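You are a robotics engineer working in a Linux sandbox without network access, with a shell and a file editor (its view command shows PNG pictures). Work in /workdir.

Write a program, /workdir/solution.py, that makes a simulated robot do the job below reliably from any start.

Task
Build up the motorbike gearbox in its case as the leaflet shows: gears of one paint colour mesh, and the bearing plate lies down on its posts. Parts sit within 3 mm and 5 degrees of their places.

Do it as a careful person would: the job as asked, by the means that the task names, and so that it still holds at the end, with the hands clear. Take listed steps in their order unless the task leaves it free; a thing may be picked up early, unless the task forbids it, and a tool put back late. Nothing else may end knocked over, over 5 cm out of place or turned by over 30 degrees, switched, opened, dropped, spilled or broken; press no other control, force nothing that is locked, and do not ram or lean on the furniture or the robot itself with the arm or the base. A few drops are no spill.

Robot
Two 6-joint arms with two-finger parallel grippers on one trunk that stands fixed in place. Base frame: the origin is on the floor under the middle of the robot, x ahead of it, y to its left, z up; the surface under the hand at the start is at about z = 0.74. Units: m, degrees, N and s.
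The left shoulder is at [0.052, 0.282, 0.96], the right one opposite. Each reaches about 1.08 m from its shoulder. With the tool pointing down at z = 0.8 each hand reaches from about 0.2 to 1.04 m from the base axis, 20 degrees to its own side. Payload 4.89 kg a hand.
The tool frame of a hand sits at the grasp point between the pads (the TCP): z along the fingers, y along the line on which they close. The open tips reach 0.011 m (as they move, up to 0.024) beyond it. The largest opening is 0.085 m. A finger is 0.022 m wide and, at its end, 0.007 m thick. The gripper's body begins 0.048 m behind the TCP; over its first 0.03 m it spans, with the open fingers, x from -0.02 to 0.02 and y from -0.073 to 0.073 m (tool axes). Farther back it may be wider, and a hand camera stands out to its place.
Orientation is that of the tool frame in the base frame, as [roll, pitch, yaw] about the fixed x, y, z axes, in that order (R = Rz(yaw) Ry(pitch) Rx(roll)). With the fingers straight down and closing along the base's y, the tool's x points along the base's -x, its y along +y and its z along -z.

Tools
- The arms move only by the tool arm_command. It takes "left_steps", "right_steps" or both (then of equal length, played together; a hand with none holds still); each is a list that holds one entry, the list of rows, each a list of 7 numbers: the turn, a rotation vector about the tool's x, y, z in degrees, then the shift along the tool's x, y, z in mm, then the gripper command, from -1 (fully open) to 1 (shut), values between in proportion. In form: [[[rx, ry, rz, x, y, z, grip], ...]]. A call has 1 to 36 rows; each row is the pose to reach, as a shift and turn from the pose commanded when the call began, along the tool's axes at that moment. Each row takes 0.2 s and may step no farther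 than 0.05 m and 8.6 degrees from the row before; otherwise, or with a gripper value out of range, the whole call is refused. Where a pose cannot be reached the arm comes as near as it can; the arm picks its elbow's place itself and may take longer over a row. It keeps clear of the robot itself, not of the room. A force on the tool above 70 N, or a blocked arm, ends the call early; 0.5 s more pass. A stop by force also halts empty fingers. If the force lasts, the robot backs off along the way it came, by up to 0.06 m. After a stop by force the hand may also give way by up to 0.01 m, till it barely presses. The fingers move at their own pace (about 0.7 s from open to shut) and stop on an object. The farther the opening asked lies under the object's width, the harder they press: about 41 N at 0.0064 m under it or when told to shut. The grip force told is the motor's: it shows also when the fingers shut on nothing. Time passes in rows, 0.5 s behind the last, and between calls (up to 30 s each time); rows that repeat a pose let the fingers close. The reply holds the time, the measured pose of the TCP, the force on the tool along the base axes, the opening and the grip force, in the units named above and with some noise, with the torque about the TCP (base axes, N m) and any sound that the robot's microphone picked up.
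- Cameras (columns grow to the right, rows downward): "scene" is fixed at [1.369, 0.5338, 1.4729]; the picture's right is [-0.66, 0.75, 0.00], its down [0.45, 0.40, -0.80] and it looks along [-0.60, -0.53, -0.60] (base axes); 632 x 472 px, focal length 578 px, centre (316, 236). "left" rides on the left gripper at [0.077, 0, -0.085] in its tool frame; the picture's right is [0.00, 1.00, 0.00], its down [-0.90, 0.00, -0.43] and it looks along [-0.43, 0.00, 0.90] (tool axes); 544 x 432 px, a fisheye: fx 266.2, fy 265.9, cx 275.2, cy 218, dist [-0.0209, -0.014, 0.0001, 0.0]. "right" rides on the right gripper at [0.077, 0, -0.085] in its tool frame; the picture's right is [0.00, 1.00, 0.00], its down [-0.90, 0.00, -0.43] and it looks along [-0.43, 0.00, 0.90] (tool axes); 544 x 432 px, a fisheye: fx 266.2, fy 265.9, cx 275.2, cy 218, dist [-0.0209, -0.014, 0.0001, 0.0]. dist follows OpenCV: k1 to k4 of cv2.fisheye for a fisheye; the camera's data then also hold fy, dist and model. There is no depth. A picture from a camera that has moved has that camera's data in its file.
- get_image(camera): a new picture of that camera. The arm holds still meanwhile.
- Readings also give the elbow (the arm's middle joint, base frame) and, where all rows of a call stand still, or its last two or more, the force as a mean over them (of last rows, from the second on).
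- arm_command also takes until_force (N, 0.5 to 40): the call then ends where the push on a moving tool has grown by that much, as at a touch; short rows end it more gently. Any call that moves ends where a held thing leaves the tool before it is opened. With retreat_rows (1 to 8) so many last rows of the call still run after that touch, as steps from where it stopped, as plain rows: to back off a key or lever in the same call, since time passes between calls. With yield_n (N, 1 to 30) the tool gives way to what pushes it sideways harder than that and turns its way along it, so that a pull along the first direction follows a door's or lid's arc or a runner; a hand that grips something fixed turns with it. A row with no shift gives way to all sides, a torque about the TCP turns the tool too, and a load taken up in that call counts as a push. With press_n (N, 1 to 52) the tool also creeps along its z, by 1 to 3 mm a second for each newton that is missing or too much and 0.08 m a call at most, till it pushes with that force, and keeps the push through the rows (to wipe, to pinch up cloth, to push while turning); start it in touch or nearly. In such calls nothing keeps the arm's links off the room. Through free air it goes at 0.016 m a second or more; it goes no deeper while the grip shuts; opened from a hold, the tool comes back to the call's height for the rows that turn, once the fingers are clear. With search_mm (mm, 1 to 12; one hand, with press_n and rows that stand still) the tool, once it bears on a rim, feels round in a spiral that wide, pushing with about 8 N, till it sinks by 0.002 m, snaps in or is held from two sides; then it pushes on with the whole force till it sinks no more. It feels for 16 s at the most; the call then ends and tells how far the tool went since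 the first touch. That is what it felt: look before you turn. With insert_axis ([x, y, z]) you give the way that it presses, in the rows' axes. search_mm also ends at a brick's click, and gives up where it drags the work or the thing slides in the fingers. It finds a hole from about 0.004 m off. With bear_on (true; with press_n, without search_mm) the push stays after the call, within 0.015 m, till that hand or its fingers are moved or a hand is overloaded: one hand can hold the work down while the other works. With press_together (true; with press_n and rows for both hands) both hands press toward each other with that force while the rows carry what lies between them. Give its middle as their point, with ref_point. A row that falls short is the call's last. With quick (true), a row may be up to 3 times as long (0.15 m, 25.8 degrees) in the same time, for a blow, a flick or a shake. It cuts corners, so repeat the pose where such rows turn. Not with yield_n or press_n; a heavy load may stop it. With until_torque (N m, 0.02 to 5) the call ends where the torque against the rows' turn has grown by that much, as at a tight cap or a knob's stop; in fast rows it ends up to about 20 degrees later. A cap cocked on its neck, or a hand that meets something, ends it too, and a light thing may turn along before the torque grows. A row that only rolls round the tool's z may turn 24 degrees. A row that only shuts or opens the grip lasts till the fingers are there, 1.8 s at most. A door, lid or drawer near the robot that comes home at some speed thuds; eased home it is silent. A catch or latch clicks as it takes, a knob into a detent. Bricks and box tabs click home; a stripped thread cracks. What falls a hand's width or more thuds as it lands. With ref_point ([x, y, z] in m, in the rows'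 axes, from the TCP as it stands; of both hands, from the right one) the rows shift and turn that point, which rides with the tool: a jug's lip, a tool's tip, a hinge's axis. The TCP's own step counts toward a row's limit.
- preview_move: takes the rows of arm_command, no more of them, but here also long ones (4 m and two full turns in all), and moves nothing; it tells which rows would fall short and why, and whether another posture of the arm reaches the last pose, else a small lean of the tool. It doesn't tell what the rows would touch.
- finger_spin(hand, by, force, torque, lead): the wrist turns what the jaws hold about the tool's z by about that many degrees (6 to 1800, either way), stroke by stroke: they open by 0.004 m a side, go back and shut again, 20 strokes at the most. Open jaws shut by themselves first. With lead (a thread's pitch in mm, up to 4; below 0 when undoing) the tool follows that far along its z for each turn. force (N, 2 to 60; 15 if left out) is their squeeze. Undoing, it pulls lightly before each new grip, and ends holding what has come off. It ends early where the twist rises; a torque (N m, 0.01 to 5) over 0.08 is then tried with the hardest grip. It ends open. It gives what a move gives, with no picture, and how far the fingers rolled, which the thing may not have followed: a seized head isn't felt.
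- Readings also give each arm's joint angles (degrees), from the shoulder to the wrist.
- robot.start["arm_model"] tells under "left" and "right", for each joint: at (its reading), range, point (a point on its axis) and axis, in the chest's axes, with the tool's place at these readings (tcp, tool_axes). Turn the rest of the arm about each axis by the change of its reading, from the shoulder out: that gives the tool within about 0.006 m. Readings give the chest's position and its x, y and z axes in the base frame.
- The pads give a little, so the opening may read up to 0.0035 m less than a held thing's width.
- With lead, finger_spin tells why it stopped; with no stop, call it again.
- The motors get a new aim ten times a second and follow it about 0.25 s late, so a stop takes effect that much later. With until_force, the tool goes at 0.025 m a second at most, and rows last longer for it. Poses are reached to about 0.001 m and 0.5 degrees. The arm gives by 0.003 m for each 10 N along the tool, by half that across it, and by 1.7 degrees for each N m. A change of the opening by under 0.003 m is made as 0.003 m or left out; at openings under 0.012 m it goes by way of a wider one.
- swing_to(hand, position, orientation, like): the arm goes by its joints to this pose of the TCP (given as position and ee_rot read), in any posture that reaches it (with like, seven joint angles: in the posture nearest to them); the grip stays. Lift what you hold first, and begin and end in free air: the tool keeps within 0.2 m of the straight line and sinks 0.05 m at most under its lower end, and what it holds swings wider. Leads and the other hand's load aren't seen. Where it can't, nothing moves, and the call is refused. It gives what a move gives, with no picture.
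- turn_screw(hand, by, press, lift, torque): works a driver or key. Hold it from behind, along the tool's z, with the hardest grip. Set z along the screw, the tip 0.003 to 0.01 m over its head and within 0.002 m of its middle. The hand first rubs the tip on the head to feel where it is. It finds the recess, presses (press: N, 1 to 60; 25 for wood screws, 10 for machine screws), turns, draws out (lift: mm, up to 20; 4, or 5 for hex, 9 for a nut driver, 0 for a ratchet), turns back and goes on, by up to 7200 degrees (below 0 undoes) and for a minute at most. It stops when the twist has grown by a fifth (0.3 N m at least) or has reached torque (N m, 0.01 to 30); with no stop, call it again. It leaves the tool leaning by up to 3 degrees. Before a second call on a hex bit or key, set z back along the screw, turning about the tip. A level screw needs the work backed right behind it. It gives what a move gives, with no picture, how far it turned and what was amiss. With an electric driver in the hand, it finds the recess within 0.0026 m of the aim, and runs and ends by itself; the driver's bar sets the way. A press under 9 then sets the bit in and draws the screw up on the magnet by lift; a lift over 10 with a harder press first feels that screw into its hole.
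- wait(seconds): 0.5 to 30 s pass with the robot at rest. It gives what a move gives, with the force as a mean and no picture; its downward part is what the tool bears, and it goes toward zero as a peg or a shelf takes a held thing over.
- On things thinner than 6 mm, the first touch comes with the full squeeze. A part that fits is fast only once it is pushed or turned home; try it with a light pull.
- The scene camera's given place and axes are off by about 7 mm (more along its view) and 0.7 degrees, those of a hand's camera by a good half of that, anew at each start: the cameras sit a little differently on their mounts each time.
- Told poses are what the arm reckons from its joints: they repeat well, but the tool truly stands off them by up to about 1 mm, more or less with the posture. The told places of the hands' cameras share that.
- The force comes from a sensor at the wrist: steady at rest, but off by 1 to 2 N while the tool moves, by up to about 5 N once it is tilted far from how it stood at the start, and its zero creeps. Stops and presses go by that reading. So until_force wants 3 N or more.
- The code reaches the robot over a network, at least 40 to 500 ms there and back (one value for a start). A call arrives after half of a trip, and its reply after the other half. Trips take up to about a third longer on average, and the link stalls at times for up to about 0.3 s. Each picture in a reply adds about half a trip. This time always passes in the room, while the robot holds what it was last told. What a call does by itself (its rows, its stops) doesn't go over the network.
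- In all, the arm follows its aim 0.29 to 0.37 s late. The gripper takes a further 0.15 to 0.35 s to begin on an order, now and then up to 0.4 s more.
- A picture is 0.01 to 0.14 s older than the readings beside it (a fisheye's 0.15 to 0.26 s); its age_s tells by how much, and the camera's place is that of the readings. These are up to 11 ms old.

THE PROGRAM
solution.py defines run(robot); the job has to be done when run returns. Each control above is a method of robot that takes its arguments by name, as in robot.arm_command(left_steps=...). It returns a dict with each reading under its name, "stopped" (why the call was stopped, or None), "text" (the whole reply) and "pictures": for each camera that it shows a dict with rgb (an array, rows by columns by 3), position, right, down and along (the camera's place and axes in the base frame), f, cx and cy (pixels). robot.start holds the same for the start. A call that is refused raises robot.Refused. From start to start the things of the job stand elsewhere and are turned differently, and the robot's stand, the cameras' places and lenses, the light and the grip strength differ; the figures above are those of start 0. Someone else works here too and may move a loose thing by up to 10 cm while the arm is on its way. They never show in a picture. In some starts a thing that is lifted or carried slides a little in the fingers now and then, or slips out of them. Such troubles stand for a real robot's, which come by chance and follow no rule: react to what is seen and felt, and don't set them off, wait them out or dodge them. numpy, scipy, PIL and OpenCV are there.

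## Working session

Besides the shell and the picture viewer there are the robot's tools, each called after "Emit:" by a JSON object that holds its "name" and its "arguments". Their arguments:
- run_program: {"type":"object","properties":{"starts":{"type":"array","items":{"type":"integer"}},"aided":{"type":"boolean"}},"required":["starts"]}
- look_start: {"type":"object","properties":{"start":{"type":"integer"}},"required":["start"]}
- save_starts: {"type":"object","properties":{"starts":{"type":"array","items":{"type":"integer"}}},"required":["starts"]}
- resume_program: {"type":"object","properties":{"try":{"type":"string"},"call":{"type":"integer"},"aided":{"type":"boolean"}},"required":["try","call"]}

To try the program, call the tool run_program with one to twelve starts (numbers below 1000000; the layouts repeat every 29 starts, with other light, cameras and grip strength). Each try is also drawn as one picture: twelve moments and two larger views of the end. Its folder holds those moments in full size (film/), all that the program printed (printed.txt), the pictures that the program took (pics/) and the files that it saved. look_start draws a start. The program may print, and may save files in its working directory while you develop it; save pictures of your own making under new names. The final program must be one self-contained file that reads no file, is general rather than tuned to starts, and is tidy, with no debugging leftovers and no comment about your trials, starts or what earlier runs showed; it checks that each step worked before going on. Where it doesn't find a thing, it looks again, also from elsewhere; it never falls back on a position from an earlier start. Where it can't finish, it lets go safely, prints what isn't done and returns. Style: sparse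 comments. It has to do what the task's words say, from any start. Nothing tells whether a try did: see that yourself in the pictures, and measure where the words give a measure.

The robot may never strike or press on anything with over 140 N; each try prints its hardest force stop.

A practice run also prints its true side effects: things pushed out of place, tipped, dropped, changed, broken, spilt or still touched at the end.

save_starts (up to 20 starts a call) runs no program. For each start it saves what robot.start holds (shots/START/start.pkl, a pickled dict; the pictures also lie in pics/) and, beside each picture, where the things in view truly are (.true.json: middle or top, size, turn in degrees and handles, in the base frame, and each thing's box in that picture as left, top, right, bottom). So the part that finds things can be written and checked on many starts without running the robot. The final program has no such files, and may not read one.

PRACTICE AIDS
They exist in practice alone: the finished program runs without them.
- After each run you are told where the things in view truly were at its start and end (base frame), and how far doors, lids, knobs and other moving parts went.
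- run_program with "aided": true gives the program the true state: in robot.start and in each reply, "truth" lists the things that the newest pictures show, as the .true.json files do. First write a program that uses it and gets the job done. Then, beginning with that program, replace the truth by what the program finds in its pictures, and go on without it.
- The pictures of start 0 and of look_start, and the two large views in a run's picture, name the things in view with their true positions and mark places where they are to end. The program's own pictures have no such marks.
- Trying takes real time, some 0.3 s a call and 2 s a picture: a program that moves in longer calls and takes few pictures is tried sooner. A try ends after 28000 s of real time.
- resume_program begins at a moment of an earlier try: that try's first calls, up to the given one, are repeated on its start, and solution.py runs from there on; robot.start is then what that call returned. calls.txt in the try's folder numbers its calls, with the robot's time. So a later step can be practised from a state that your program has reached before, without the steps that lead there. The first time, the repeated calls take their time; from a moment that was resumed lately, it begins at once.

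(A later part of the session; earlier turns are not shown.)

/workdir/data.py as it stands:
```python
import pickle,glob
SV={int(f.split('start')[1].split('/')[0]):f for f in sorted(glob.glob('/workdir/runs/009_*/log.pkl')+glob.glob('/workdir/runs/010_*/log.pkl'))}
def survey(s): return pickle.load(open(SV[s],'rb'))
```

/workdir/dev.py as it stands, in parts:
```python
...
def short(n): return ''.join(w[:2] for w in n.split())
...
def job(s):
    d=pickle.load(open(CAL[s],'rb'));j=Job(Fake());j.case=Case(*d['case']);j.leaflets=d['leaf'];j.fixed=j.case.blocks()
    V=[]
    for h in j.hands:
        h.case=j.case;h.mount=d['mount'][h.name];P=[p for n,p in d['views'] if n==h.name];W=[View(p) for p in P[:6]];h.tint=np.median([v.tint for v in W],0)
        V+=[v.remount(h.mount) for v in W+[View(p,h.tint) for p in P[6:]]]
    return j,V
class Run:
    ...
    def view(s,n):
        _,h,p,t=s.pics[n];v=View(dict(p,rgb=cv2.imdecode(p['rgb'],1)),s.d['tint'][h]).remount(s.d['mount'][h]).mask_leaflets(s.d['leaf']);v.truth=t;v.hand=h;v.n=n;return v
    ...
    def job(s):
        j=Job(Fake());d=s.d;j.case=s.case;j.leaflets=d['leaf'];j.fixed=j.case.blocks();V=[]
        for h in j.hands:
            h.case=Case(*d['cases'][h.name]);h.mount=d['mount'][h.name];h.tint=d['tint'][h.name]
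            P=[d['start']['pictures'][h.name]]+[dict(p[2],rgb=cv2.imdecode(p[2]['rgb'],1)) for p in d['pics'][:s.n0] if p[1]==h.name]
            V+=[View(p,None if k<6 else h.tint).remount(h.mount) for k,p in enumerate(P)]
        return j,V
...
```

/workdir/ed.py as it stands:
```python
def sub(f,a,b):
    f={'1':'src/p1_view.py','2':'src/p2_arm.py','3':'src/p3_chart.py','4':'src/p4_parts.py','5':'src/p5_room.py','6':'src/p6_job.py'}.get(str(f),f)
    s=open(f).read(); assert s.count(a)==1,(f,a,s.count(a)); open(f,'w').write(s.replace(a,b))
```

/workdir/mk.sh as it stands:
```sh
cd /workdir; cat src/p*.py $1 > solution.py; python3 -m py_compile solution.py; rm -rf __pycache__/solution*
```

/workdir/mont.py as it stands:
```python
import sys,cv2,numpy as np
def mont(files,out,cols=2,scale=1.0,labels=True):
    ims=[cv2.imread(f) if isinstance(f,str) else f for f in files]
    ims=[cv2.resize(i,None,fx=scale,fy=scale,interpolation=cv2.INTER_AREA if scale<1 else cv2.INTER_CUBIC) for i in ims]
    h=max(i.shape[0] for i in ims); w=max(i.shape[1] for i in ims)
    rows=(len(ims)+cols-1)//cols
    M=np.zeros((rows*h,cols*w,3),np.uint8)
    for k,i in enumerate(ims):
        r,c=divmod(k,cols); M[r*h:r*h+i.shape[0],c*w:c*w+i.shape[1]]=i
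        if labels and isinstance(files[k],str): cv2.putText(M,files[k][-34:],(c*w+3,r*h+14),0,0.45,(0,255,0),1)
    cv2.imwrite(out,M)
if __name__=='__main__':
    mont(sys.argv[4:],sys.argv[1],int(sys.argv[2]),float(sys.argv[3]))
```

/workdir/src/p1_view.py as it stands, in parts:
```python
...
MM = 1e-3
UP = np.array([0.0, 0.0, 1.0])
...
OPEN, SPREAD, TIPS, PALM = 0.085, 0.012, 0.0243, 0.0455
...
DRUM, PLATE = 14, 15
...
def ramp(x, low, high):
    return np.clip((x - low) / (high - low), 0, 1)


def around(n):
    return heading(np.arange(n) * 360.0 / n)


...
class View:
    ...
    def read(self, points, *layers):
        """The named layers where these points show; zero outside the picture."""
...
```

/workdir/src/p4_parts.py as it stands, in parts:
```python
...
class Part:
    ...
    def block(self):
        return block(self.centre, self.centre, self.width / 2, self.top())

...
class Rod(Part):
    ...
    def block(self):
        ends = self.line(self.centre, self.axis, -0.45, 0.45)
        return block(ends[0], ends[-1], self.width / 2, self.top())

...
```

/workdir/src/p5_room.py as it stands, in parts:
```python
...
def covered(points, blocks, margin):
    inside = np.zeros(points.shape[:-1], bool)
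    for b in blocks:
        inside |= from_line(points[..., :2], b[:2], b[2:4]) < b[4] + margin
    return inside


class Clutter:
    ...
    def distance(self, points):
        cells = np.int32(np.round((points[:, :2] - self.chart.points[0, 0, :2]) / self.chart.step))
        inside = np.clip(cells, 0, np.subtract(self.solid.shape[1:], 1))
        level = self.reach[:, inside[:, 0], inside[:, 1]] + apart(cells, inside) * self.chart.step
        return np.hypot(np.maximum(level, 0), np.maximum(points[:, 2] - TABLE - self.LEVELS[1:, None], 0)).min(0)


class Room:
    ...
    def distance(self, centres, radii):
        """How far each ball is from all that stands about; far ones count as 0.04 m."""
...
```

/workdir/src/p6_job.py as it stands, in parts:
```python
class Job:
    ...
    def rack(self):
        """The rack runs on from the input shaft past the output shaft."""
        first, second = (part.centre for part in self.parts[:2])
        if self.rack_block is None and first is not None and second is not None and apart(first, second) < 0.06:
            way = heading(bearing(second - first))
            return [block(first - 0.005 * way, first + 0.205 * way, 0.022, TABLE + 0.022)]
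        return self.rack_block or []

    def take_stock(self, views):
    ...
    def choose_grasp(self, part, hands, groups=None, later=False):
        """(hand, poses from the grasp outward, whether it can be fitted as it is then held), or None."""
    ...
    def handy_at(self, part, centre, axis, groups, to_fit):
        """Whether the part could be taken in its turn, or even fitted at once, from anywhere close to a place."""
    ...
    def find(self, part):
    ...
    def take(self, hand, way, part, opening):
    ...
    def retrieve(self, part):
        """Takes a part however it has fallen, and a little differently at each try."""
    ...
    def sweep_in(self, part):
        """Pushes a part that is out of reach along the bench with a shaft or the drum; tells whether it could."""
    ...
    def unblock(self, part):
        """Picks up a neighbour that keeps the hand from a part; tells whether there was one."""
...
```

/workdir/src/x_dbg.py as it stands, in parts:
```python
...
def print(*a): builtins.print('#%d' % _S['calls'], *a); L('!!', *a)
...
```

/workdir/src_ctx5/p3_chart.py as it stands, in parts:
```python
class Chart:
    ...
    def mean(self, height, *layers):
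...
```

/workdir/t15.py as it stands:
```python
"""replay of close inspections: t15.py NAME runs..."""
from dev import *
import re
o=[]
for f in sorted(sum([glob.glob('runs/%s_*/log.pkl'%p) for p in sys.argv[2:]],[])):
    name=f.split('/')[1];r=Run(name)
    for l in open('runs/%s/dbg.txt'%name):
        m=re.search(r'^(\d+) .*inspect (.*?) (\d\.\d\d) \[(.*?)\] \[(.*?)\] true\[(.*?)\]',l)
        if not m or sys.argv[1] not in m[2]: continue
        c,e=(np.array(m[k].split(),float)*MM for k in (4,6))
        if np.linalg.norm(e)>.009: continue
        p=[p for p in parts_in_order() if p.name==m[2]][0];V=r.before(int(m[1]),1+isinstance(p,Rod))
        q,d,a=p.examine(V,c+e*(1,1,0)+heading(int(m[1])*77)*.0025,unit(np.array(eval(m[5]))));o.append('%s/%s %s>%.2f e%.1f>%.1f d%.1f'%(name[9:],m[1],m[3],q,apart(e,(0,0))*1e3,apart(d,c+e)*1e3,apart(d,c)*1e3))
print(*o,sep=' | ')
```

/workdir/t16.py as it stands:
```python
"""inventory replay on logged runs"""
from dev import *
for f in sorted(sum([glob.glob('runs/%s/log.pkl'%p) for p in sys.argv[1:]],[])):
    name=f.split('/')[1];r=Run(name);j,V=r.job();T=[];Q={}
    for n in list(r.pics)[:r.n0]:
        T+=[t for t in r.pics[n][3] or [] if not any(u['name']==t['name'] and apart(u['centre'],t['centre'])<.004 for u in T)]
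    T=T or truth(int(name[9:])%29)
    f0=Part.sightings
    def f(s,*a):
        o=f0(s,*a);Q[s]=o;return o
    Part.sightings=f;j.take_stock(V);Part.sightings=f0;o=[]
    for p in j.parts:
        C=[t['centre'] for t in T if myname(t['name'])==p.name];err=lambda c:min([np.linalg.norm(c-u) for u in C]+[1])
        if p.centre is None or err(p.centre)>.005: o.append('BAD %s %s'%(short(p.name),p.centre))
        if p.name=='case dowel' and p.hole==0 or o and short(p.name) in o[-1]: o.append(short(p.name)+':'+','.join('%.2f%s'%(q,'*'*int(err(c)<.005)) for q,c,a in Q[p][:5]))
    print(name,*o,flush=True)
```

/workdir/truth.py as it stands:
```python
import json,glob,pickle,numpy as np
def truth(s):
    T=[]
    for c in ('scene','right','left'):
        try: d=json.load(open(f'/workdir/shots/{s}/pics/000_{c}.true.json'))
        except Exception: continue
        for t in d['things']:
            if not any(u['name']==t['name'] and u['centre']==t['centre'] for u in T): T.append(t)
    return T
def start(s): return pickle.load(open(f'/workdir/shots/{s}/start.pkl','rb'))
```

```bash
cd /workdir; cat > e7.py <<'E'
from ed import sub
sub(4,'''                strength *= ramp(np.add(*view.read(rim + 4 * MM * out, 'bench', 'green')).mean(), 0.15, 0.6)
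''','''                bench, green = np.mean(view.read(rim + 4 * MM * out, 'bench', 'green'), 1)
                strength *= ramp(bench + green, 0.15, 0.6) * (1 + 0.7 * green)
''')
E
python3 e7.py; cat > t13.py <<'E'
from dev import *
j,V=Run('028_start45').job();j.take_stock(V);j.rack_block=j.rack();p=max(j.parts[10:12],key=lambda p:p.centre[0]);c=p.centre;print(c)
d=max(j.parts[12:14],key=lambda p:p.centre[0]);D=j.parts[14]
for rem in ([],[d],[D],[d,D]):
    K=[o.centre for o in rem]
    for o in rem:o.centre=None
    G=[j.choose_grasp(p,j.hands,None,True) for p.centre in np.r_[[c],c+around(4)*.008]]
    print([short(o.name) for o in rem],*['%s%d%+03d'%(g[0].name[0],*g[1][0,3:]) if g else '   .' for g in G])
    for o,k in zip(rem,K):o.centre=k
print(j.clutter.distance(np.array([c,c+.05*UP])),j.rack(),[j.choose_grasp(o,j.hands,12)[1][0] for o in (d,D)])
E
python3 t13.py
```

```text
[0.979 0.082 0.745]
[]    .    .    .    .    .
['cado']    .    .    .    .    .
['sedr'] l-17+37 l-17+37 l-19+35 l-19+30 l-17+37
['cado', 'sedr'] l-17+37 l-17+37 l-19+35 l-19+30 l-17+37
[0.184 0.184] [array([0.661, 0.193, 0.868, 0.158, 0.022, 0.762])] [array([  0.974,   0.155,   0.781, -10.   ,  25.   ]), array([  0.912,   0.075,   0.832, -20.   ,   5.   ])]
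```

```bash
cd /workdir; cat > e8.py <<'E'
from ed import sub
sub(6,'''        if grasp or part.askew or not (self.unblock(part) or self.sweep_in(part)):
            grasp = grasp or self.choose_grasp(part, self.hands)
            if grasp and not part.askew:
                self.take(*grasp[:2], part, part.width + SPREAD)
            else:
                self.retrieve(part)
''','''        if part.askew:
            self.retrieve(part)
        elif grasp or not self.sweep_in(part):
            grasp = grasp or self.choose_grasp(part, self.hands)
            if grasp:
                self.take(*grasp[:2], part, part.width + SPREAD)
            elif not self.unblock(part):
                self.retrieve(part)
''')
sub(6,"self.handy_at(part, part.centre, part.axis, 12, False), place","self.choose_grasp(part, self.hands), place")
E
python3 e8.py; sh mk.sh; timeout 550 python3 kin.py 16; grep -n "def sweep_in" -A24 src/p6_job.py
```

```text
16 333 20s <NO SWEEP thco> sedr:l+5 insh:l oush:l blinge:r+10 thco:l+35 cado:l-25 cado:l-15 sedr:l bepl:l
382:    def sweep_in(self, part):
383-        """Pushes a part that is out of reach along the bench with a shaft or the drum; tells whether it could."""
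384-        rods = [rod for rod in (*self.parts[:2], self.parts[DRUM]) if not rod.fitted and rod.centre is not None and rod is not part]
385-        grasps = {(hand, rod): self.choose_grasp(rod, [hand]) for rod in rods for hand in self.hands}
386-        plan = self.plan_sweep(part, [(hand, Hold(rod, grasp[1][0], 0)) for (hand, rod), grasp in grasps.items() if grasp])
387-        if plan:
388-            hand, hold, pose, stroke = plan
389-            way = grasps[hand, hold.part][1]
390-            self.take(hand, way, hold.part, hold.part.width + SPREAD)
391-            self.go(hand, shifted(pose, 0.04 * UP))
392-            hand.probe(pose)
393-            hand.probe(shifted(hand.pose, stroke), force=10)
394-            part.centre = part.centre + stroke - RUN_UP * unit(stroke)
395-            beside = shifted(hand.pose, -RUN_UP * unit(stroke))
396-            hand.move(beside, shifted(beside, 0.04 * UP), step=0.015)
397-            if not self.put(hand, way[0]):
398-                self.set_down(hand)
399-            self.find(part)
400-        return bool(plan)
401-
402-    def unblock(self, part):
403-        """Picks up a neighbour that keeps the hand from a part; tells whether there was one."""
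404-        loose = [other for other in self.parts[2:] if not (other is part or other.fitted or other.centre is None)]
405-        for other in sorted(loose, key=lambda other: apart(other.centre, part.centre))[:4]:
406-            place, other.centre = other.centre, None
```

```bash
cd /workdir; cat > e9.py <<'E'
from ed import sub
sub(6,'''        rods = [rod for rod in (*self.parts[:2], self.parts[DRUM]) if not rod.fitted and rod.centre is not None and rod is not part]
        grasps = {(hand, rod): self.choose_grasp(rod, [hand]) for rod in rods for hand in self.hands}
''','''        rods = [rod for rod in self.loose(part) if isinstance(rod, Rod) and rod.long]
        for rod in rods:
            if rod.misleads:
                self.find(rod)
        grasps = {(hand, rod): self.choose_grasp(rod, [hand]) for rod in rods for hand in self.hands if not rod.askew}
''')
sub(6,'''        loose = [other for other in self.parts[2:] if not (other is part or other.fitted or other.centre is None)]
        for other in sorted(loose, key''','''        others = [other for other in self.loose(part) if 'shaft' not in other.name]
        for other in sorted(others, key''')
sub(6,'''        earlier = [other for other in self.parts[:self.parts.index(part)] if not (other.fitted or other.centre is None)]
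''','''        earlier = [other for other in self.loose(part) if self.parts.index(other) < self.parts.index(part)]
''')
sub(6,'''        for other in self.parts:
            if other is not part and not (askew or other.fitted or other.centre is None) and covered(other.centre, [part.block()], 0):
''','''        for other in self.loose(part):
            if not askew and covered(other.centre, [part.block()], 0):
''')
sub(6,'''    def room(self, without''','''    def loose(self, besides):
        """The other parts that lie about in known places."""
        return [part for part in self.parts if not (part is besides or part.fitted or part.centre is None)]

    def room(self, without''')
E
python3 e9.py; sh mk.sh src/x_dbg.py; timeout 550 python3 kin.py 11
```

```text
11 357 11s <sweep thco 67@119 yaw30 lean40> sedr:r insh:r oush:l whinge:r+30 yeouge:r-15 yeinge:r+30 reouge:r+30 thco:l-50 sedr:r bepl:l
```

Emit:
{"name": "run_program", "arguments": {"starts": [40,45,50,52,54,57], "aided": true}}

```text
start 40: the program ran to its end; ended at 1116 s after 523 calls; force stops 0; side effects: none; picture: runs/029_start40/film.png
truly, at the start (base frame, m): input shaft middle [0.765, 0.102, 0.795], turned 94.0 degrees; output shaft middle [0.82, 0.106, 0.795], turned 94.0 degrees; selector drum middle [0.752, 0.03, 0.795], turned -19.0 degrees; first input gear middle [1.017, -0.197, 0.746], turned 19.0 degrees; first output gear middle [0.906, -0.322, 0.746], turned 154.0 degrees; second input gear middle [0.992, -0.105, 0.746], turned -17.0 degrees; second output gear middle [0.647, -0.397, 0.746], turned -113.0 degrees; third input gear middle [0.742, -0.288, 0.746], turned 28.0 degrees; third output gear middle [1.029, -0.311, 0.746], turned 90.0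 degrees; fourth input gear middle [0.697, -0.056, 0.746], turned -132.0 degrees; fourth output gear middle [0.705, -0.216, 0.746], turned 85.0 degrees; thrust collar middle [1.039, -0.043, 0.745], turned -139.0 degrees; case dowel middle [0.873, -0.247, 0.753], turned 49.0 degrees; thrust collar middle [0.846, 0.182, 0.745], turned -108.0 degrees; case dowel middle [0.731, 0.154, 0.753], turned -76.0 degrees; bearing plate middle [0.718, 0.282, 0.745], turned 45.0 degrees
truly, at the end (base frame, m): input shaft middle [0.819, -0.078, 0.801], turned -174.0 degrees; selector drum middle [0.821, -0.124, 0.801], turned -13.0 degrees; first input gear middle [0.819, -0.078, 0.783], turned 102.0 degrees; first output gear middle [0.818, -0.037, 0.783], turned -110.0 degrees; second input gear middle [0.819, -0.078, 0.794], turned 45.0 degrees; second output gear middle [0.817, -0.037, 0.795], turned -39.0 degrees; third input gear middle [0.819, -0.078, 0.806], turned 30.0 degrees; third output gear middle [0.818, -0.037, 0.806], turned -169.0 degrees; fourth input gear middle [0.819, -0.078, 0.818], turned -131.0 degrees; fourth output gear middle [0.817, -0.036, 0.818], turned 86.0 degrees; case dowel middle [0.822, -0.156, 0.837], turned 147.0 degrees; bearing plate middle [0.819, -0.073, 0.841], turned 92.0 degrees; hub leaflet middle [0.554, -0.669, 0.873], turned 92.0 degrees; blue mailer front wall middle [0.434, 0.547, 0.741], turned to 0.0 degrees (shut 90.0, open 0.0); blue mailer middle [0.519, 0.55, 0.741], turned -88.0 degrees; blue mailer left front ear middle [0.43, 0.661, 0.741], turned to -0.0 degrees (shut 90.0, open 0.0)
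truly, parts that move: blue mailer front wall turns from 90 (shut) to 0 (open) degrees: 0 at the start, 0 to 0 on the way, 0 at the end; blue mailer left front ear turns from 90 (shut) to 0 (open) degrees: -0 at the start, -0 to -0 on the way, -0 at the end
#523 The gearbox is built up.

start 45: the program ran to its end; ended at 1145 s after 546 calls; force stops 0; side effects: none; picture: runs/029_start45/film.png
truly, at the start (base frame, m): input shaft middle [0.666, 0.192, 0.795], turned 80.0 degrees; output shaft middle [0.721, 0.183, 0.795], turned 80.0 degrees; selector drum middle [0.913, 0.074, 0.789], turned 131.0 degrees; first input gear middle [0.9, -0.28, 0.746], turned 132.0 degrees; first output gear middle [0.658, -0.212, 0.746], turned 103.0 degrees; second input gear middle [0.838, 0.013, 0.746], turned -38.0 degrees; second output gear middle [0.545, -0.282, 0.746], turned -53.0 degrees; third input gear middle [0.564, -0.116, 0.746], turned 99.0 degrees; third output gear middle [0.756, -0.189, 0.746], turned -171.0 degrees; fourth input gear middle [0.908, -0.088, 0.746], turned -78.0 degrees; fourth output gear middle [0.595, -0.019, 0.746], turned 7.0 degrees; thrust collar middle [0.571, 0.062, 0.745], turned 24.0 degrees; case dowel middle [0.983, 0.153, 0.753], turned -153.0 degrees; thrust collar middle [0.98, 0.083, 0.745], turned 177.0 degrees; case dowel middle [0.668, 0.067, 0.759], turned 31.0 degrees; bearing plate middle [0.782, 0.326, 0.745], turned 152.0 degrees
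truly, at the end (base frame, m): selector drum middle [0.72, -0.03, 0.801], turned 134.0 degrees; first input gear middle [0.721, 0.016, 0.783], turned -139.0 degrees; first output gear middle [0.723, 0.057, 0.783], turned 101.0 degrees; second input gear middle [0.722, 0.016, 0.794], turned -40.0 degrees; second output gear middle [0.723, 0.057, 0.795], turned 36.0 degrees; third input gear middle [0.721, 0.016, 0.806], turned 97.0 degrees; third output gear middle [0.723, 0.057, 0.806], turned -82.0 degrees; fourth input gear middle [0.721, 0.016, 0.818], turned -21.0 degrees; fourth output gear middle [0.723, 0.057, 0.818], turned 4.0 degrees; case dowel middle [0.719, -0.062, 0.837], turned 145.0 degrees; thrust collar middle [0.723, 0.057, 0.829], turned 123.0 degrees; bearing plate middle [0.722, 0.022, 0.841], turned 88.0 degrees; hub leaflet middle [0.411, -0.553, 0.873], turned 88.0 degrees; blue mailer right outer wall middle [0.467, 0.543, 0.741], turned to -0.0 degrees (shut 90.0, open 0.0); blue mailer right wall top middle [0.466, 0.511, 0.741], turned to 0.0 degrees (shut 90.0, open 0.0); blue mailer right inner wall middle [0.464, 0.479, 0.741], turned to 0.0 degrees (shut 90.0, open 0.0)
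truly, parts that move: blue mailer right outer wall turns from 90 (shut) to 0 (open) degrees: -0 at the start, -0 to -0 on the way, -0 at the end; blue mailer right wall top turns from 90 (shut) to 0 (open) degrees: 0 at the start, 0 to 0 on the way, 0 at the end; blue mailer right inner wall turns from 90 (shut) to 0 (open) degrees: 0 at the start, 0 to 0 on the way, 0 at the end
#546 The gearbox is built up.

start 50: the program ran to its end; ended at 1791 s after 821 calls; force stops 0; side effects: none; picture: runs/029_start50/film.png
truly, at the start (base frame, m): input shaft middle [0.746, 0.018, 0.795], turned 86.0 degrees; output shaft middle [0.801, 0.014, 0.795], turned 86.0 degrees; selector drum middle [0.932, -0.155, 0.789], turned -60.0 degrees; first input gear middle [0.912, -0.276, 0.746], turned -90.0 degrees; first output gear middle [0.731, -0.389, 0.746], turned 65.0 degrees; second input gear middle [0.924, -0.42, 0.746], turned 29.0 degrees; second output gear middle [0.591, -0.446, 0.746], turned 54.0 degrees; third input gear middle [0.634, -0.178, 0.746], turned 162.0 degrees; third output gear middle [1.012, -0.33, 0.746], turned 54.0 degrees; fourth input gear middle [0.681, -0.253, 0.746], turned 26.0 degrees; fourth output gear middle [0.878, -0.346, 0.746], turned 170.0 degrees; thrust collar middle [0.766, -0.319, 0.745], turned -119.0 degrees; case dowel middle [0.907, 0.117, 0.753], turned -62.0 degrees; thrust collar middle [0.712, -0.098, 0.745], turned -11.0 degrees; case dowel middle [1.05, -0.03, 0.753], turned -4.0 degrees; bearing plate middle [0.782, 0.205, 0.745], turned 179.0 degrees
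truly, at the end (base frame, m): selector drum middle [0.791, -0.204, 0.801], turned -60.0 degrees; first input gear middle [0.793, -0.158, 0.783], turned -93.0 degrees; first output gear middle [0.794, -0.116, 0.783], turned 63.0 degrees; second input gear middle [0.792, -0.157, 0.794], turned 26.0 degrees; second output gear middle [0.794, -0.117, 0.795], turned 33.0 degrees; third input gear middle [0.793, -0.157, 0.806], turned 110.0 degrees; third output gear middle [0.794, -0.117, 0.806], turned 138.0 degrees; fourth input gear middle [0.793, -0.158, 0.818], turned 61.0 degrees; fourth output gear middle [0.794, -0.117, 0.818], turned 167.0 degrees; thrust collar middle [0.794, -0.117, 0.829], turned 78.0 degrees; case dowel middle [0.796, -0.068, 0.837], turned -56.0 degrees; bearing plate middle [0.793, -0.152, 0.841], turned 88.0 degrees; hub leaflet middle [0.482, -0.726, 0.873], turned 88.0 degrees; blue mailer left front ear middle [0.463, 0.61, 0.741], turned to -0.0 degrees (shut 90.0, open 0.0); blue mailer front wall middle [0.458, 0.495, 0.741], turned to 0.0 degrees (shut 90.0, open 0.0); blue mailer left outer wall middle [0.548, 0.615, 0.741], turned to -0.0 degrees (shut 90.0, open 0.0)
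truly, parts that move: blue mailer left front ear turns from 90 (shut) to 0 (open) degrees: -0 at the start, -0 to -0 on the way, -0 at the end; blue mailer front wall turns from 90 (shut) to 0 (open) degrees: 0 at the start, 0 to 0 on the way, 0 at the end; blue mailer left outer wall turns from 90 (shut) to 0 (open) degrees: -0 at the start, -0 to -0 on the way, -0 at the end
#502 Trying again: the yellow output gear slipped out of the fingers.
#821 The gearbox is built up.

start 52: the program ran to its end; ended at 1021 s after 434 calls; force stops 0; side effects: none; picture: runs/029_start52/film.png
truly, at the start (base frame, m): input shaft middle [0.648, 0.216, 0.795], turned 92.0 degrees; output shaft middle [0.703, 0.218, 0.795], turned 92.0 degrees; selector drum middle [0.842, -0.074, 0.789], turned -150.0 degrees; first input gear middle [0.551, -0.178, 0.746], turned 63.0 degrees; first output gear middle [0.589, 0.05, 0.746], turned 1.0 degrees; second input gear middle [1.011, -0.172, 0.746], turned 135.0 degrees; second output gear middle [0.661, -0.093, 0.746], turned 164.0 degrees; third input gear middle [0.575, -0.051, 0.746], turned -39.0 degrees; third output gear middle [0.861, -0.176, 0.746], turned 0.0 degrees; fourth input gear middle [0.581, 0.143, 0.746], turned 155.0 degrees; fourth output gear middle [0.746, -0.122, 0.746], turned 76.0 degrees; thrust collar middle [0.646, -0.016, 0.745], turned 30.0 degrees; case dowel middle [0.921, 0.084, 0.753], turned -165.0 degrees; thrust collar middle [0.87, -0.006, 0.745], turned 129.0 degrees; case dowel middle [0.678, 0.425, 0.753], turned -110.0 degrees; bearing plate middle [0.812, 0.307, 0.745], turned 12.0 degrees
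truly, at the end (base frame, m): input shaft middle [0.727, 0.059, 0.801], turned -176.0 degrees; output shaft middle [0.726, 0.101, 0.801], turned 94.0 degrees; selector drum middle [0.842, -0.074, 0.789], turned -150.0 degrees; first input gear middle [0.728, 0.059, 0.783], turned 63.0 degrees; first output gear middle [0.727, 0.101, 0.783], turned 5.0 degrees; second input gear middle [1.011, -0.172, 0.746], turned 135.0 degrees; second output gear middle [0.726, 0.101, 0.795], turned 120.0 degrees; third input gear middle [0.575, -0.051, 0.746], turned -39.0 degrees; third output gear middle [0.861, -0.176, 0.746], turned 0.0 degrees; fourth input gear middle [0.581, 0.143, 0.746], turned 155.0 degrees; fourth output gear middle [0.746, -0.122, 0.746], turned 76.0 degrees; thrust collar middle [0.646, -0.016, 0.745], turned 30.0 degrees; case dowel middle [0.921, 0.084, 0.753], turned -165.0 degrees; thrust collar middle [0.87, -0.006, 0.745], turned 129.0 degrees; case dowel middle [0.678, 0.425, 0.753], turned -110.0 degrees; bearing plate middle [0.812, 0.307, 0.745], turned 12.0 degrees
#147 Trying again: the white input gear slipped out of the fingers.
#181 Trying again: the fingers did not get the yellow output gear.
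#432 Stopped: the yellow input gear was not found.
#434 Not fitted: yellow input gear, red output gear, red input gear, blue input gear, blue output gear, thrust collar, thrust collar, case dowel, case dowel, selector drum, bearing plate.

start 54: the program ran to its end; ended at 1043 s after 558 calls; force stops 0; side effects: none; picture: runs/029_start54/film.png
truly, at the start (base frame, m): input shaft middle [0.775, 0.079, 0.795], turned 92.0 degrees; output shaft middle [0.83, 0.081, 0.795], turned 92.0 degrees; selector drum middle [0.785, 0.154, 0.789], turned -118.0 degrees; first input gear middle [0.795, -0.229, 0.746], turned -28.0 degrees; first output gear middle [0.742, -0.306, 0.746], turned -149.0 degrees; second input gear middle [0.935, -0.104, 0.746], turned 135.0 degrees; second output gear middle [0.619, -0.198, 0.746], turned 101.0 degrees; third input gear middle [0.649, 0.002, 0.746], turned -119.0 degrees; third output gear middle [0.965, 0.004, 0.746], turned 79.0 degrees; fourth input gear middle [0.886, -0.342, 0.746], turned 150.0 degrees; fourth output gear middle [0.862, -0.248, 0.746], turned -160.0 degrees; thrust collar middle [0.989, 0.151, 0.745], turned -48.0 degrees; case dowel middle [0.679, -0.112, 0.753], turned -96.0 degrees; thrust collar middle [0.642, 0.132, 0.745], turned 79.0 degrees; case dowel middle [0.706, 0.186, 0.753], turned 174.0 degrees; bearing plate middle [0.887, 0.253, 0.745], turned 75.0 degrees
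truly, at the end (base frame, m): selector drum middle [0.78, -0.13, 0.801], turned 179.0 degrees; first output gear middle [0.783, -0.043, 0.783], turned 165.0 degrees; second input gear middle [0.781, -0.084, 0.794], turned -157.0 degrees; second output gear middle [0.783, -0.043, 0.795], turned 49.0 degrees; third input gear middle [0.782, -0.084, 0.806], turned -121.0 degrees; third output gear middle [0.783, -0.043, 0.806], turned 168.0 degrees; fourth input gear middle [0.782, -0.084, 0.818], turned -125.0 degrees; fourth output gear middle [0.783, -0.043, 0.818], turned -163.0 degrees; case dowel middle [0.779, -0.162, 0.837], turned -9.0 degrees; thrust collar middle [0.783, -0.043, 0.829], turned 77.0 degrees; bearing plate middle [0.782, -0.079, 0.841], turned 88.0 degrees; hub leaflet middle [0.473, -0.654, 0.873], turned 88.0 degrees; blue mailer front wall middle [0.444, 0.568, 0.741], turned to 0.0 degrees (shut 90.0, open 0.0); blue mailer right front ear middle [0.441, 0.453, 0.741], turned to -0.0 degrees (shut 90.0, open 0.0); blue mailer middle [0.53, 0.565, 0.741], turned -92.0 degrees; blue mailer left front ear middle [0.449, 0.682, 0.741], turned to -0.0 degrees (shut 90.0, open 0.0)
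truly, parts that move: blue mailer front wall turns from 90 (shut) to 0 (open) degrees: 0 at the start, 0 to 0 on the way, 0 at the end; blue mailer right front ear turns from 90 (shut) to 0 (open) degrees: -0 at the start, -0 to -0 on the way, -0 at the end; blue mailer left front ear turns from 90 (shut) to 0 (open) degrees: -0 at the start, -0 to -0 on the way, -0 at the end
#128 Trying again: the white output gear slipped out of the fingers.
#372 Trying again: the thrust collar slipped out of the fingers.
#387 Trying again: the fingers did not get the thrust collar.
#407 Trying again: the thrust collar slipped out of the fingers.
#558 The gearbox is built up.

start 57: the program ran to its end; ended at 1135 s after 483 calls; force stops 0; side effects: none; picture: runs/029_start57/film.png
truly, at the start (base frame, m): input shaft middle [0.638, 0.162, 0.795], turned 82.0 degrees; output shaft middle [0.693, 0.155, 0.795], turned 82.0 degrees; selector drum middle [0.835, -0.07, 0.755], turned 86.0 degrees; first input gear middle [0.938, -0.177, 0.746], turned -42.0 degrees; first output gear middle [0.861, -0.179, 0.746], turned 5.0 degrees; second input gear middle [0.775, -0.342, 0.746], turned -111.0 degrees; second output gear middle [0.597, -0.099, 0.746], turned 40.0 degrees; third input gear middle [0.601, -0.003, 0.746], turned 171.0 degrees; third output gear middle [0.705, -0.217, 0.746], turned 71.0 degrees; fourth input gear middle [0.597, -0.214, 0.746], turned 99.0 degrees; fourth output gear middle [0.778, -0.255, 0.746], turned 152.0 degrees; thrust collar middle [0.662, -0.331, 0.745], turned 50.0 degrees; case dowel middle [0.914, -0.117, 0.753], turned 178.0 degrees; thrust collar middle [0.997, 0.069, 0.745], turned -56.0 degrees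; case dowel middle [0.571, 0.087, 0.753], turned 142.0 degrees; bearing plate middle [0.843, 0.297, 0.745], turned 142.0 degrees
truly, at the end (base frame, m): input shaft middle [0.713, -0.053, 0.801], turned -12.0 degrees; output shaft middle [0.716, -0.012, 0.801], turned 79.0 degrees; selector drum middle [0.71, -0.099, 0.801], turned 144.0 degrees; first input gear middle [0.713, -0.053, 0.783], turned 30.0 degrees; first output gear middle [0.715, -0.012, 0.783], turned 3.0 degrees; second input gear middle [0.713, -0.053, 0.794], turned -114.0 degrees; second output gear middle [0.716, -0.012, 0.795], turned -13.0 degrees; third input gear middle [0.713, -0.053, 0.806], turned 139.0 degrees; third output gear middle [0.716, -0.012, 0.806], turned 69.0 degrees; fourth input gear middle [0.713, -0.053, 0.818], turned 98.0 degrees; fourth output gear middle [0.715, -0.012, 0.818], turned 103.0 degrees; case dowel middle [0.718, 0.037, 0.837], turned -132.0 degrees; bearing plate middle [0.713, -0.047, 0.841], turned 87.0 degrees; hub leaflet middle [0.39, -0.615, 0.873], turned 87.0 degrees; blue mailer front wall middle [0.393, 0.607, 0.741], turned to 0.0 degrees (shut 90.0, open 0.0); blue mailer right front ear middle [0.387, 0.493, 0.741], turned to -0.0 degrees (shut 90.0, open 0.0)
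truly, parts that move: blue mailer front wall turns from 90 (shut) to 0 (open) degrees: 0 at the start, 0 to 0 on the way, 0 at the end; blue mailer right front ear turns from 90 (shut) to 0 (open) degrees: -0 at the start, -0 to -0 on the way, -0 at the end
#276 Trying again: the blue output gear slipped out of the fingers.
#483 The gearbox is built up.
```

```bash
cd /workdir
echo == 52; awk '$1<100 || $1>170' runs/029_start52/dbg.txt | grep -v "slide\|lowered\|felt" | cut -c1-140 | head -24; echo == 50; awk '$1<430' runs/029_start50/dbg.txt | cut -c1-140 | head -30; echo == 54; awk '$1>360 && $1<440' runs/029_start54/dbg.txt | cut -c1-140
```

```text
== 52
65 128s stock; missing: [] [726.6  66.  740. ] 91.7
69 164s inspect selector drum 0.58 [841.8 -73.  789. ] [0.0, 0.0, 1.0] true[ 0.2 -1.  -0. ] tilt 0 yaw -150.0
75 179s inspect output shaft 0.62 [703.8 218.3 795. ] [0.0, 0.0, 1.0] true[-0.8 -0.3 -0. ] tilt 0 yaw 92.0
79 186s inspect input shaft 0.47 [649.3 216.6 795. ] [0.0, 0.0, 1.0] true[-1.3 -0.6 -0. ] tilt 0 yaw 92.0
83 196s inspect input shaft 0.47 [649.6 216.5 795. ] [0.0, 0.0, 1.0] true[-1.6 -0.5 -0. ] tilt 0 yaw 92.0
88 206s   took left [649.6 216.5 822.2   0.    0. ] gap 13.9 hold [ 0.3 -0.  26.8]
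175 378s inspect yellow output gear 0.86 [661.  -92.6 746. ] [0.0, 0.0, 1.0] true[-0.  -0.4 -0. ] tilt 0 yaw 164.0
181 389s !! Trying again: the fingers did not get the yellow output gear.
186 397s inspect yellow output gear 0.00 [663.  -96.1 746. ] [0.0, 0.0, 1.0] true[-51.  -36.9  -0. ] tilt 0 yaw 168.0
195 419s inspect yellow output gear 1.00 [ 610.9 -132.9  746. ] [0.0, 0.0, 1.0] true[ 1.1 -0.1 -0. ] tilt 0 yaw 168.0
200 429s   took right [ 610.9 -132.9  763.7  140.     0. ] gap 53.9 hold [-0.   0.  17.4]
216 460s inspect yellow input gear 0.46 [1011.  -171.3  746. ] [0.0, 0.0, 1.0] true[-0.  -0.7 -0. ] tilt 0 yaw 135.0
230 492s inspect yellow input gear 0.39 [1010.7 -171.   746. ] [0.0, 0.0, 1.0] true[ 0.3 -1.  -0. ] tilt 0 yaw 135.0
270 560s   fit yellow input gear 0.32 [751.6 131.  767.6] [-0.12, 0.76, 0.64] true[ 259.4 -303.   -21.6] tilt 0 yaw 135.0
432 1014s !! Stopped: the yellow input gear was not found.
434 1020s !! Not fitted: yellow input gear, red output gear, red input gear, blue input gear, blue output gear, thrust collar, thrust collar
434 1020s end; real 691 s, cpu 59
== 50
65 127s stock; missing: [] [ 792.5 -152.5  740. ] 87.7
69 163s inspect selector drum 0.64 [ 931.8 -155.4  789. ] [0.0, 0.0, 1.0] true[ 0.2  0.4 -0. ] tilt 0 yaw -60.0
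73 170s inspect output shaft 0.65 [800.4  13.5 795. ] [0.0, 0.0, 1.0] true[ 0.6  0.5 -0. ] tilt 0 yaw 86.0
77 178s inspect input shaft 0.46 [745.3  17.4 795. ] [0.0, 0.0, 1.0] true[ 0.7  0.6 -0. ] tilt 0 yaw 86.0
84 198s inspect case dowel 0.81 [1049.5  -31.3  753. ] [0.0, 0.0, 1.0] true[ 0.5  1.3 -0. ] tilt 0 yaw -4.0
91 224s   took left [744.6  17.4 822.4   0.   10. ] gap 13.9 hold [ 4.3 -0.  27.6]
101 251s   set down [660.7  -3.  881.7  -0.3   9.9]
108 274s inspect case dowel 0.00 [ 993.6 -104.2  753. ] [0.0, 0.0, 1.0] true[-1.6 43.2 -8. ] tilt 90 yaw 128.0
122 308s inspect case dowel 0.58 [992.3 -61.5 745. ] [0.81, 0.59, 0.0] true[-0.3  0.5  0. ] tilt 90 yaw 128.0
126 312s inspect case dowel 0.60 [992.5 -61.3 745. ] [0.8, 0.6, 0.0] true[-0.5  0.3  0. ] tilt 90 yaw 128.0
133 332s   took left [671.8  -2.5 816.4   0.   10. ] gap 13.9 hold [ 4.3 -0.  27.5]
148 372s inspect case dowel 0.78 [965.7 -77.1 745. ] [0.81, 0.59, 0.0] true[-0.7 -0.9  0. ] tilt 90 yaw 126.0
154 393s inspect case dowel 0.77 [965.9 -77.  745. ] [0.81, 0.59, 0.0] true[-0.9 -1.   0. ] tilt 90 yaw 126.0
159 405s   took left [671.6  -2.3 816.1 -20.   10. ] gap 13.9 hold [ 3.7  0.  27.2]
174 444s inspect case dowel 0.77 [939.1 -89.9 745. ] [0.88, 0.47, 0.0] true[-1.1 -1.1  0. ] tilt 90 yaw 119.0
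180 464s inspect case dowel 0.75 [938.9 -90.2 745. ] [0.87, 0.49, 0.0] true[-0.9 -0.8  0. ] tilt 90 yaw 119.0
185 476s   took left [671.8  -2.4 816.  -20.   10. ] gap 13.9 hold [ 4.2 -0.  26.9]
202 520s inspect case dowel 0.00 [964.1 -88.1 745. ] [0.84, 0.54, 0.0] true[-16.1 -12.9   0. ] tilt 90 yaw 126.0
216 556s inspect case dowel 0.78 [948.9 -99.1 745. ] [0.8, 0.6, 0.0] true[-0.9 -1.9  0. ] tilt 90 yaw 126.0
222 575s inspect case dowel 0.78 [949.  -99.3 745. ] [0.8, 0.6, 0.0] true[-1.  -1.7  0. ] tilt 90 yaw 126.0
227 587s   took left [671.6  -2.3 816.3 -20.   10. ] gap 13.9 hold [ 3.8 -0.  27.3]
244 622s inspect case dowel 0.00 [976.5 -92.3 745. ] [0.79, 0.61, 0.0] true[-20.5 -17.7   0. ] tilt 90 yaw -54.0
258 656s inspect case dowel 0.84 [ 956.2 -108.5  745. ] [0.82, 0.58, 0.0] true[-0.2 -1.5  0. ] tilt 90 yaw -54.0
262 659s inspect case dowel 0.85 [ 956.2 -108.7  745. ] [0.81, 0.58, 0.0] true[-0.2 -1.3  0. ] tilt 90 yaw -54.0
267 672s   took left [672.3  -1.9 816.2 110.  -10. ] gap 13.9 hold [-3.5  0.  27.5]
282 710s inspect case dowel 0.00 [ 985.7 -100.7  745. ] [0.87, 0.49, 0.0] true[-22.7 -15.3   0. ] tilt 90 yaw -58.0
296 747s inspect case dowel 0.83 [ 963.4 -114.2  745. ] [0.86, 0.52, 0.0] true[-0.4 -1.8  0. ] tilt 90 yaw -58.0
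300 750s inspect case dowel 0.83 [ 963.2 -114.2  745. ] [0.85, 0.53, 0.0] true[-0.2 -1.8  0. ] tilt 90 yaw -58.0
305 763s   took left [673.2  -3.7 816.  130.   10. ] gap 13.9 hold [ 4.3  0.  27.5]
320 802s inspect case dowel 0.00 [ 988.2 -108.2  745. ] [0.73, 0.69, 0.0] true[-13.2 -12.8   0. ] tilt 90 yaw -52.0
== 54
363 681s   set down [686.2  77.3 792.8 -44.8  15.4]
366 684s inspect thrust collar 0.84 [691.9  72.4 745. ] [0.0, 0.0, 1.0] true[-0.9 -0.4  0. ] tilt 0 yaw -44.0
371 693s   took left [691.9  72.4 767.4 -40.    0. ] gap 23.2 hold [ 0.2  0.  22.4]
372 694s     {} [717.6  29.3 845.4] [-0.3, 0.9, 0.1] 0.0 stopped in row 6 (left hand): the held thing left the tool; the commanded pose is n
372 694s !! Trying again: the thrust collar slipped out of the fingers.
381 714s inspect thrust collar 0.99 [690.   18.7 745. ] [0.0, 0.0, 1.0] true[-2.  -0.7 -0. ] tilt 180 yaw -50.0
387 724s !! Trying again: the fingers did not get the thrust collar.
392 732s inspect thrust collar 0.00 [687.7  18.3 745. ] [0.0, 0.0, 1.0] true[-6.7 82.7 -0. ] tilt 180 yaw -51.0
401 749s inspect thrust collar 0.84 [682.2 100.7 745. ] [0.0, 0.0, 1.0] true[-1.2  0.3 -0. ] tilt 180 yaw -51.0
406 758s   took left [682.2 100.7 767.4 100.    0. ] gap 23.6 hold [-0.6  0.  22.1]
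407 759s     {} [729.3  13.9 874. ] [-0.3, 0.4, 0.7] 0.0 stopped in row 4 (left hand): the held thing left the tool; the commanded pose is n
407 759s !! Trying again: the thrust collar slipped out of the fingers.
417 782s inspect thrust collar 0.84 [727.2  56.6 745. ] [0.0, 0.0, 1.0] true[-46.2  44.4  -0. ] tilt 180 yaw -51.0
422 791s   took left [727.2  56.6 767.4  80.    0. ] gap 23.9 hold [-0.3  0.  22.3]
424 794s   slide [0. 0. 0.] true[-0.5  0.2  0.2] tilt 179 yaw -33.0
429 800s   lowered [ 0.3 -0.1 -0.2  0.1  0. ]
435 809s   felt 0.3
438 814s inspect thrust collar 1.00 [643.3 133.6 745. ] [0.0, 0.0, 1.0] true[-1.3 -1.6 -0. ] tilt 0 yaw 79.0
```

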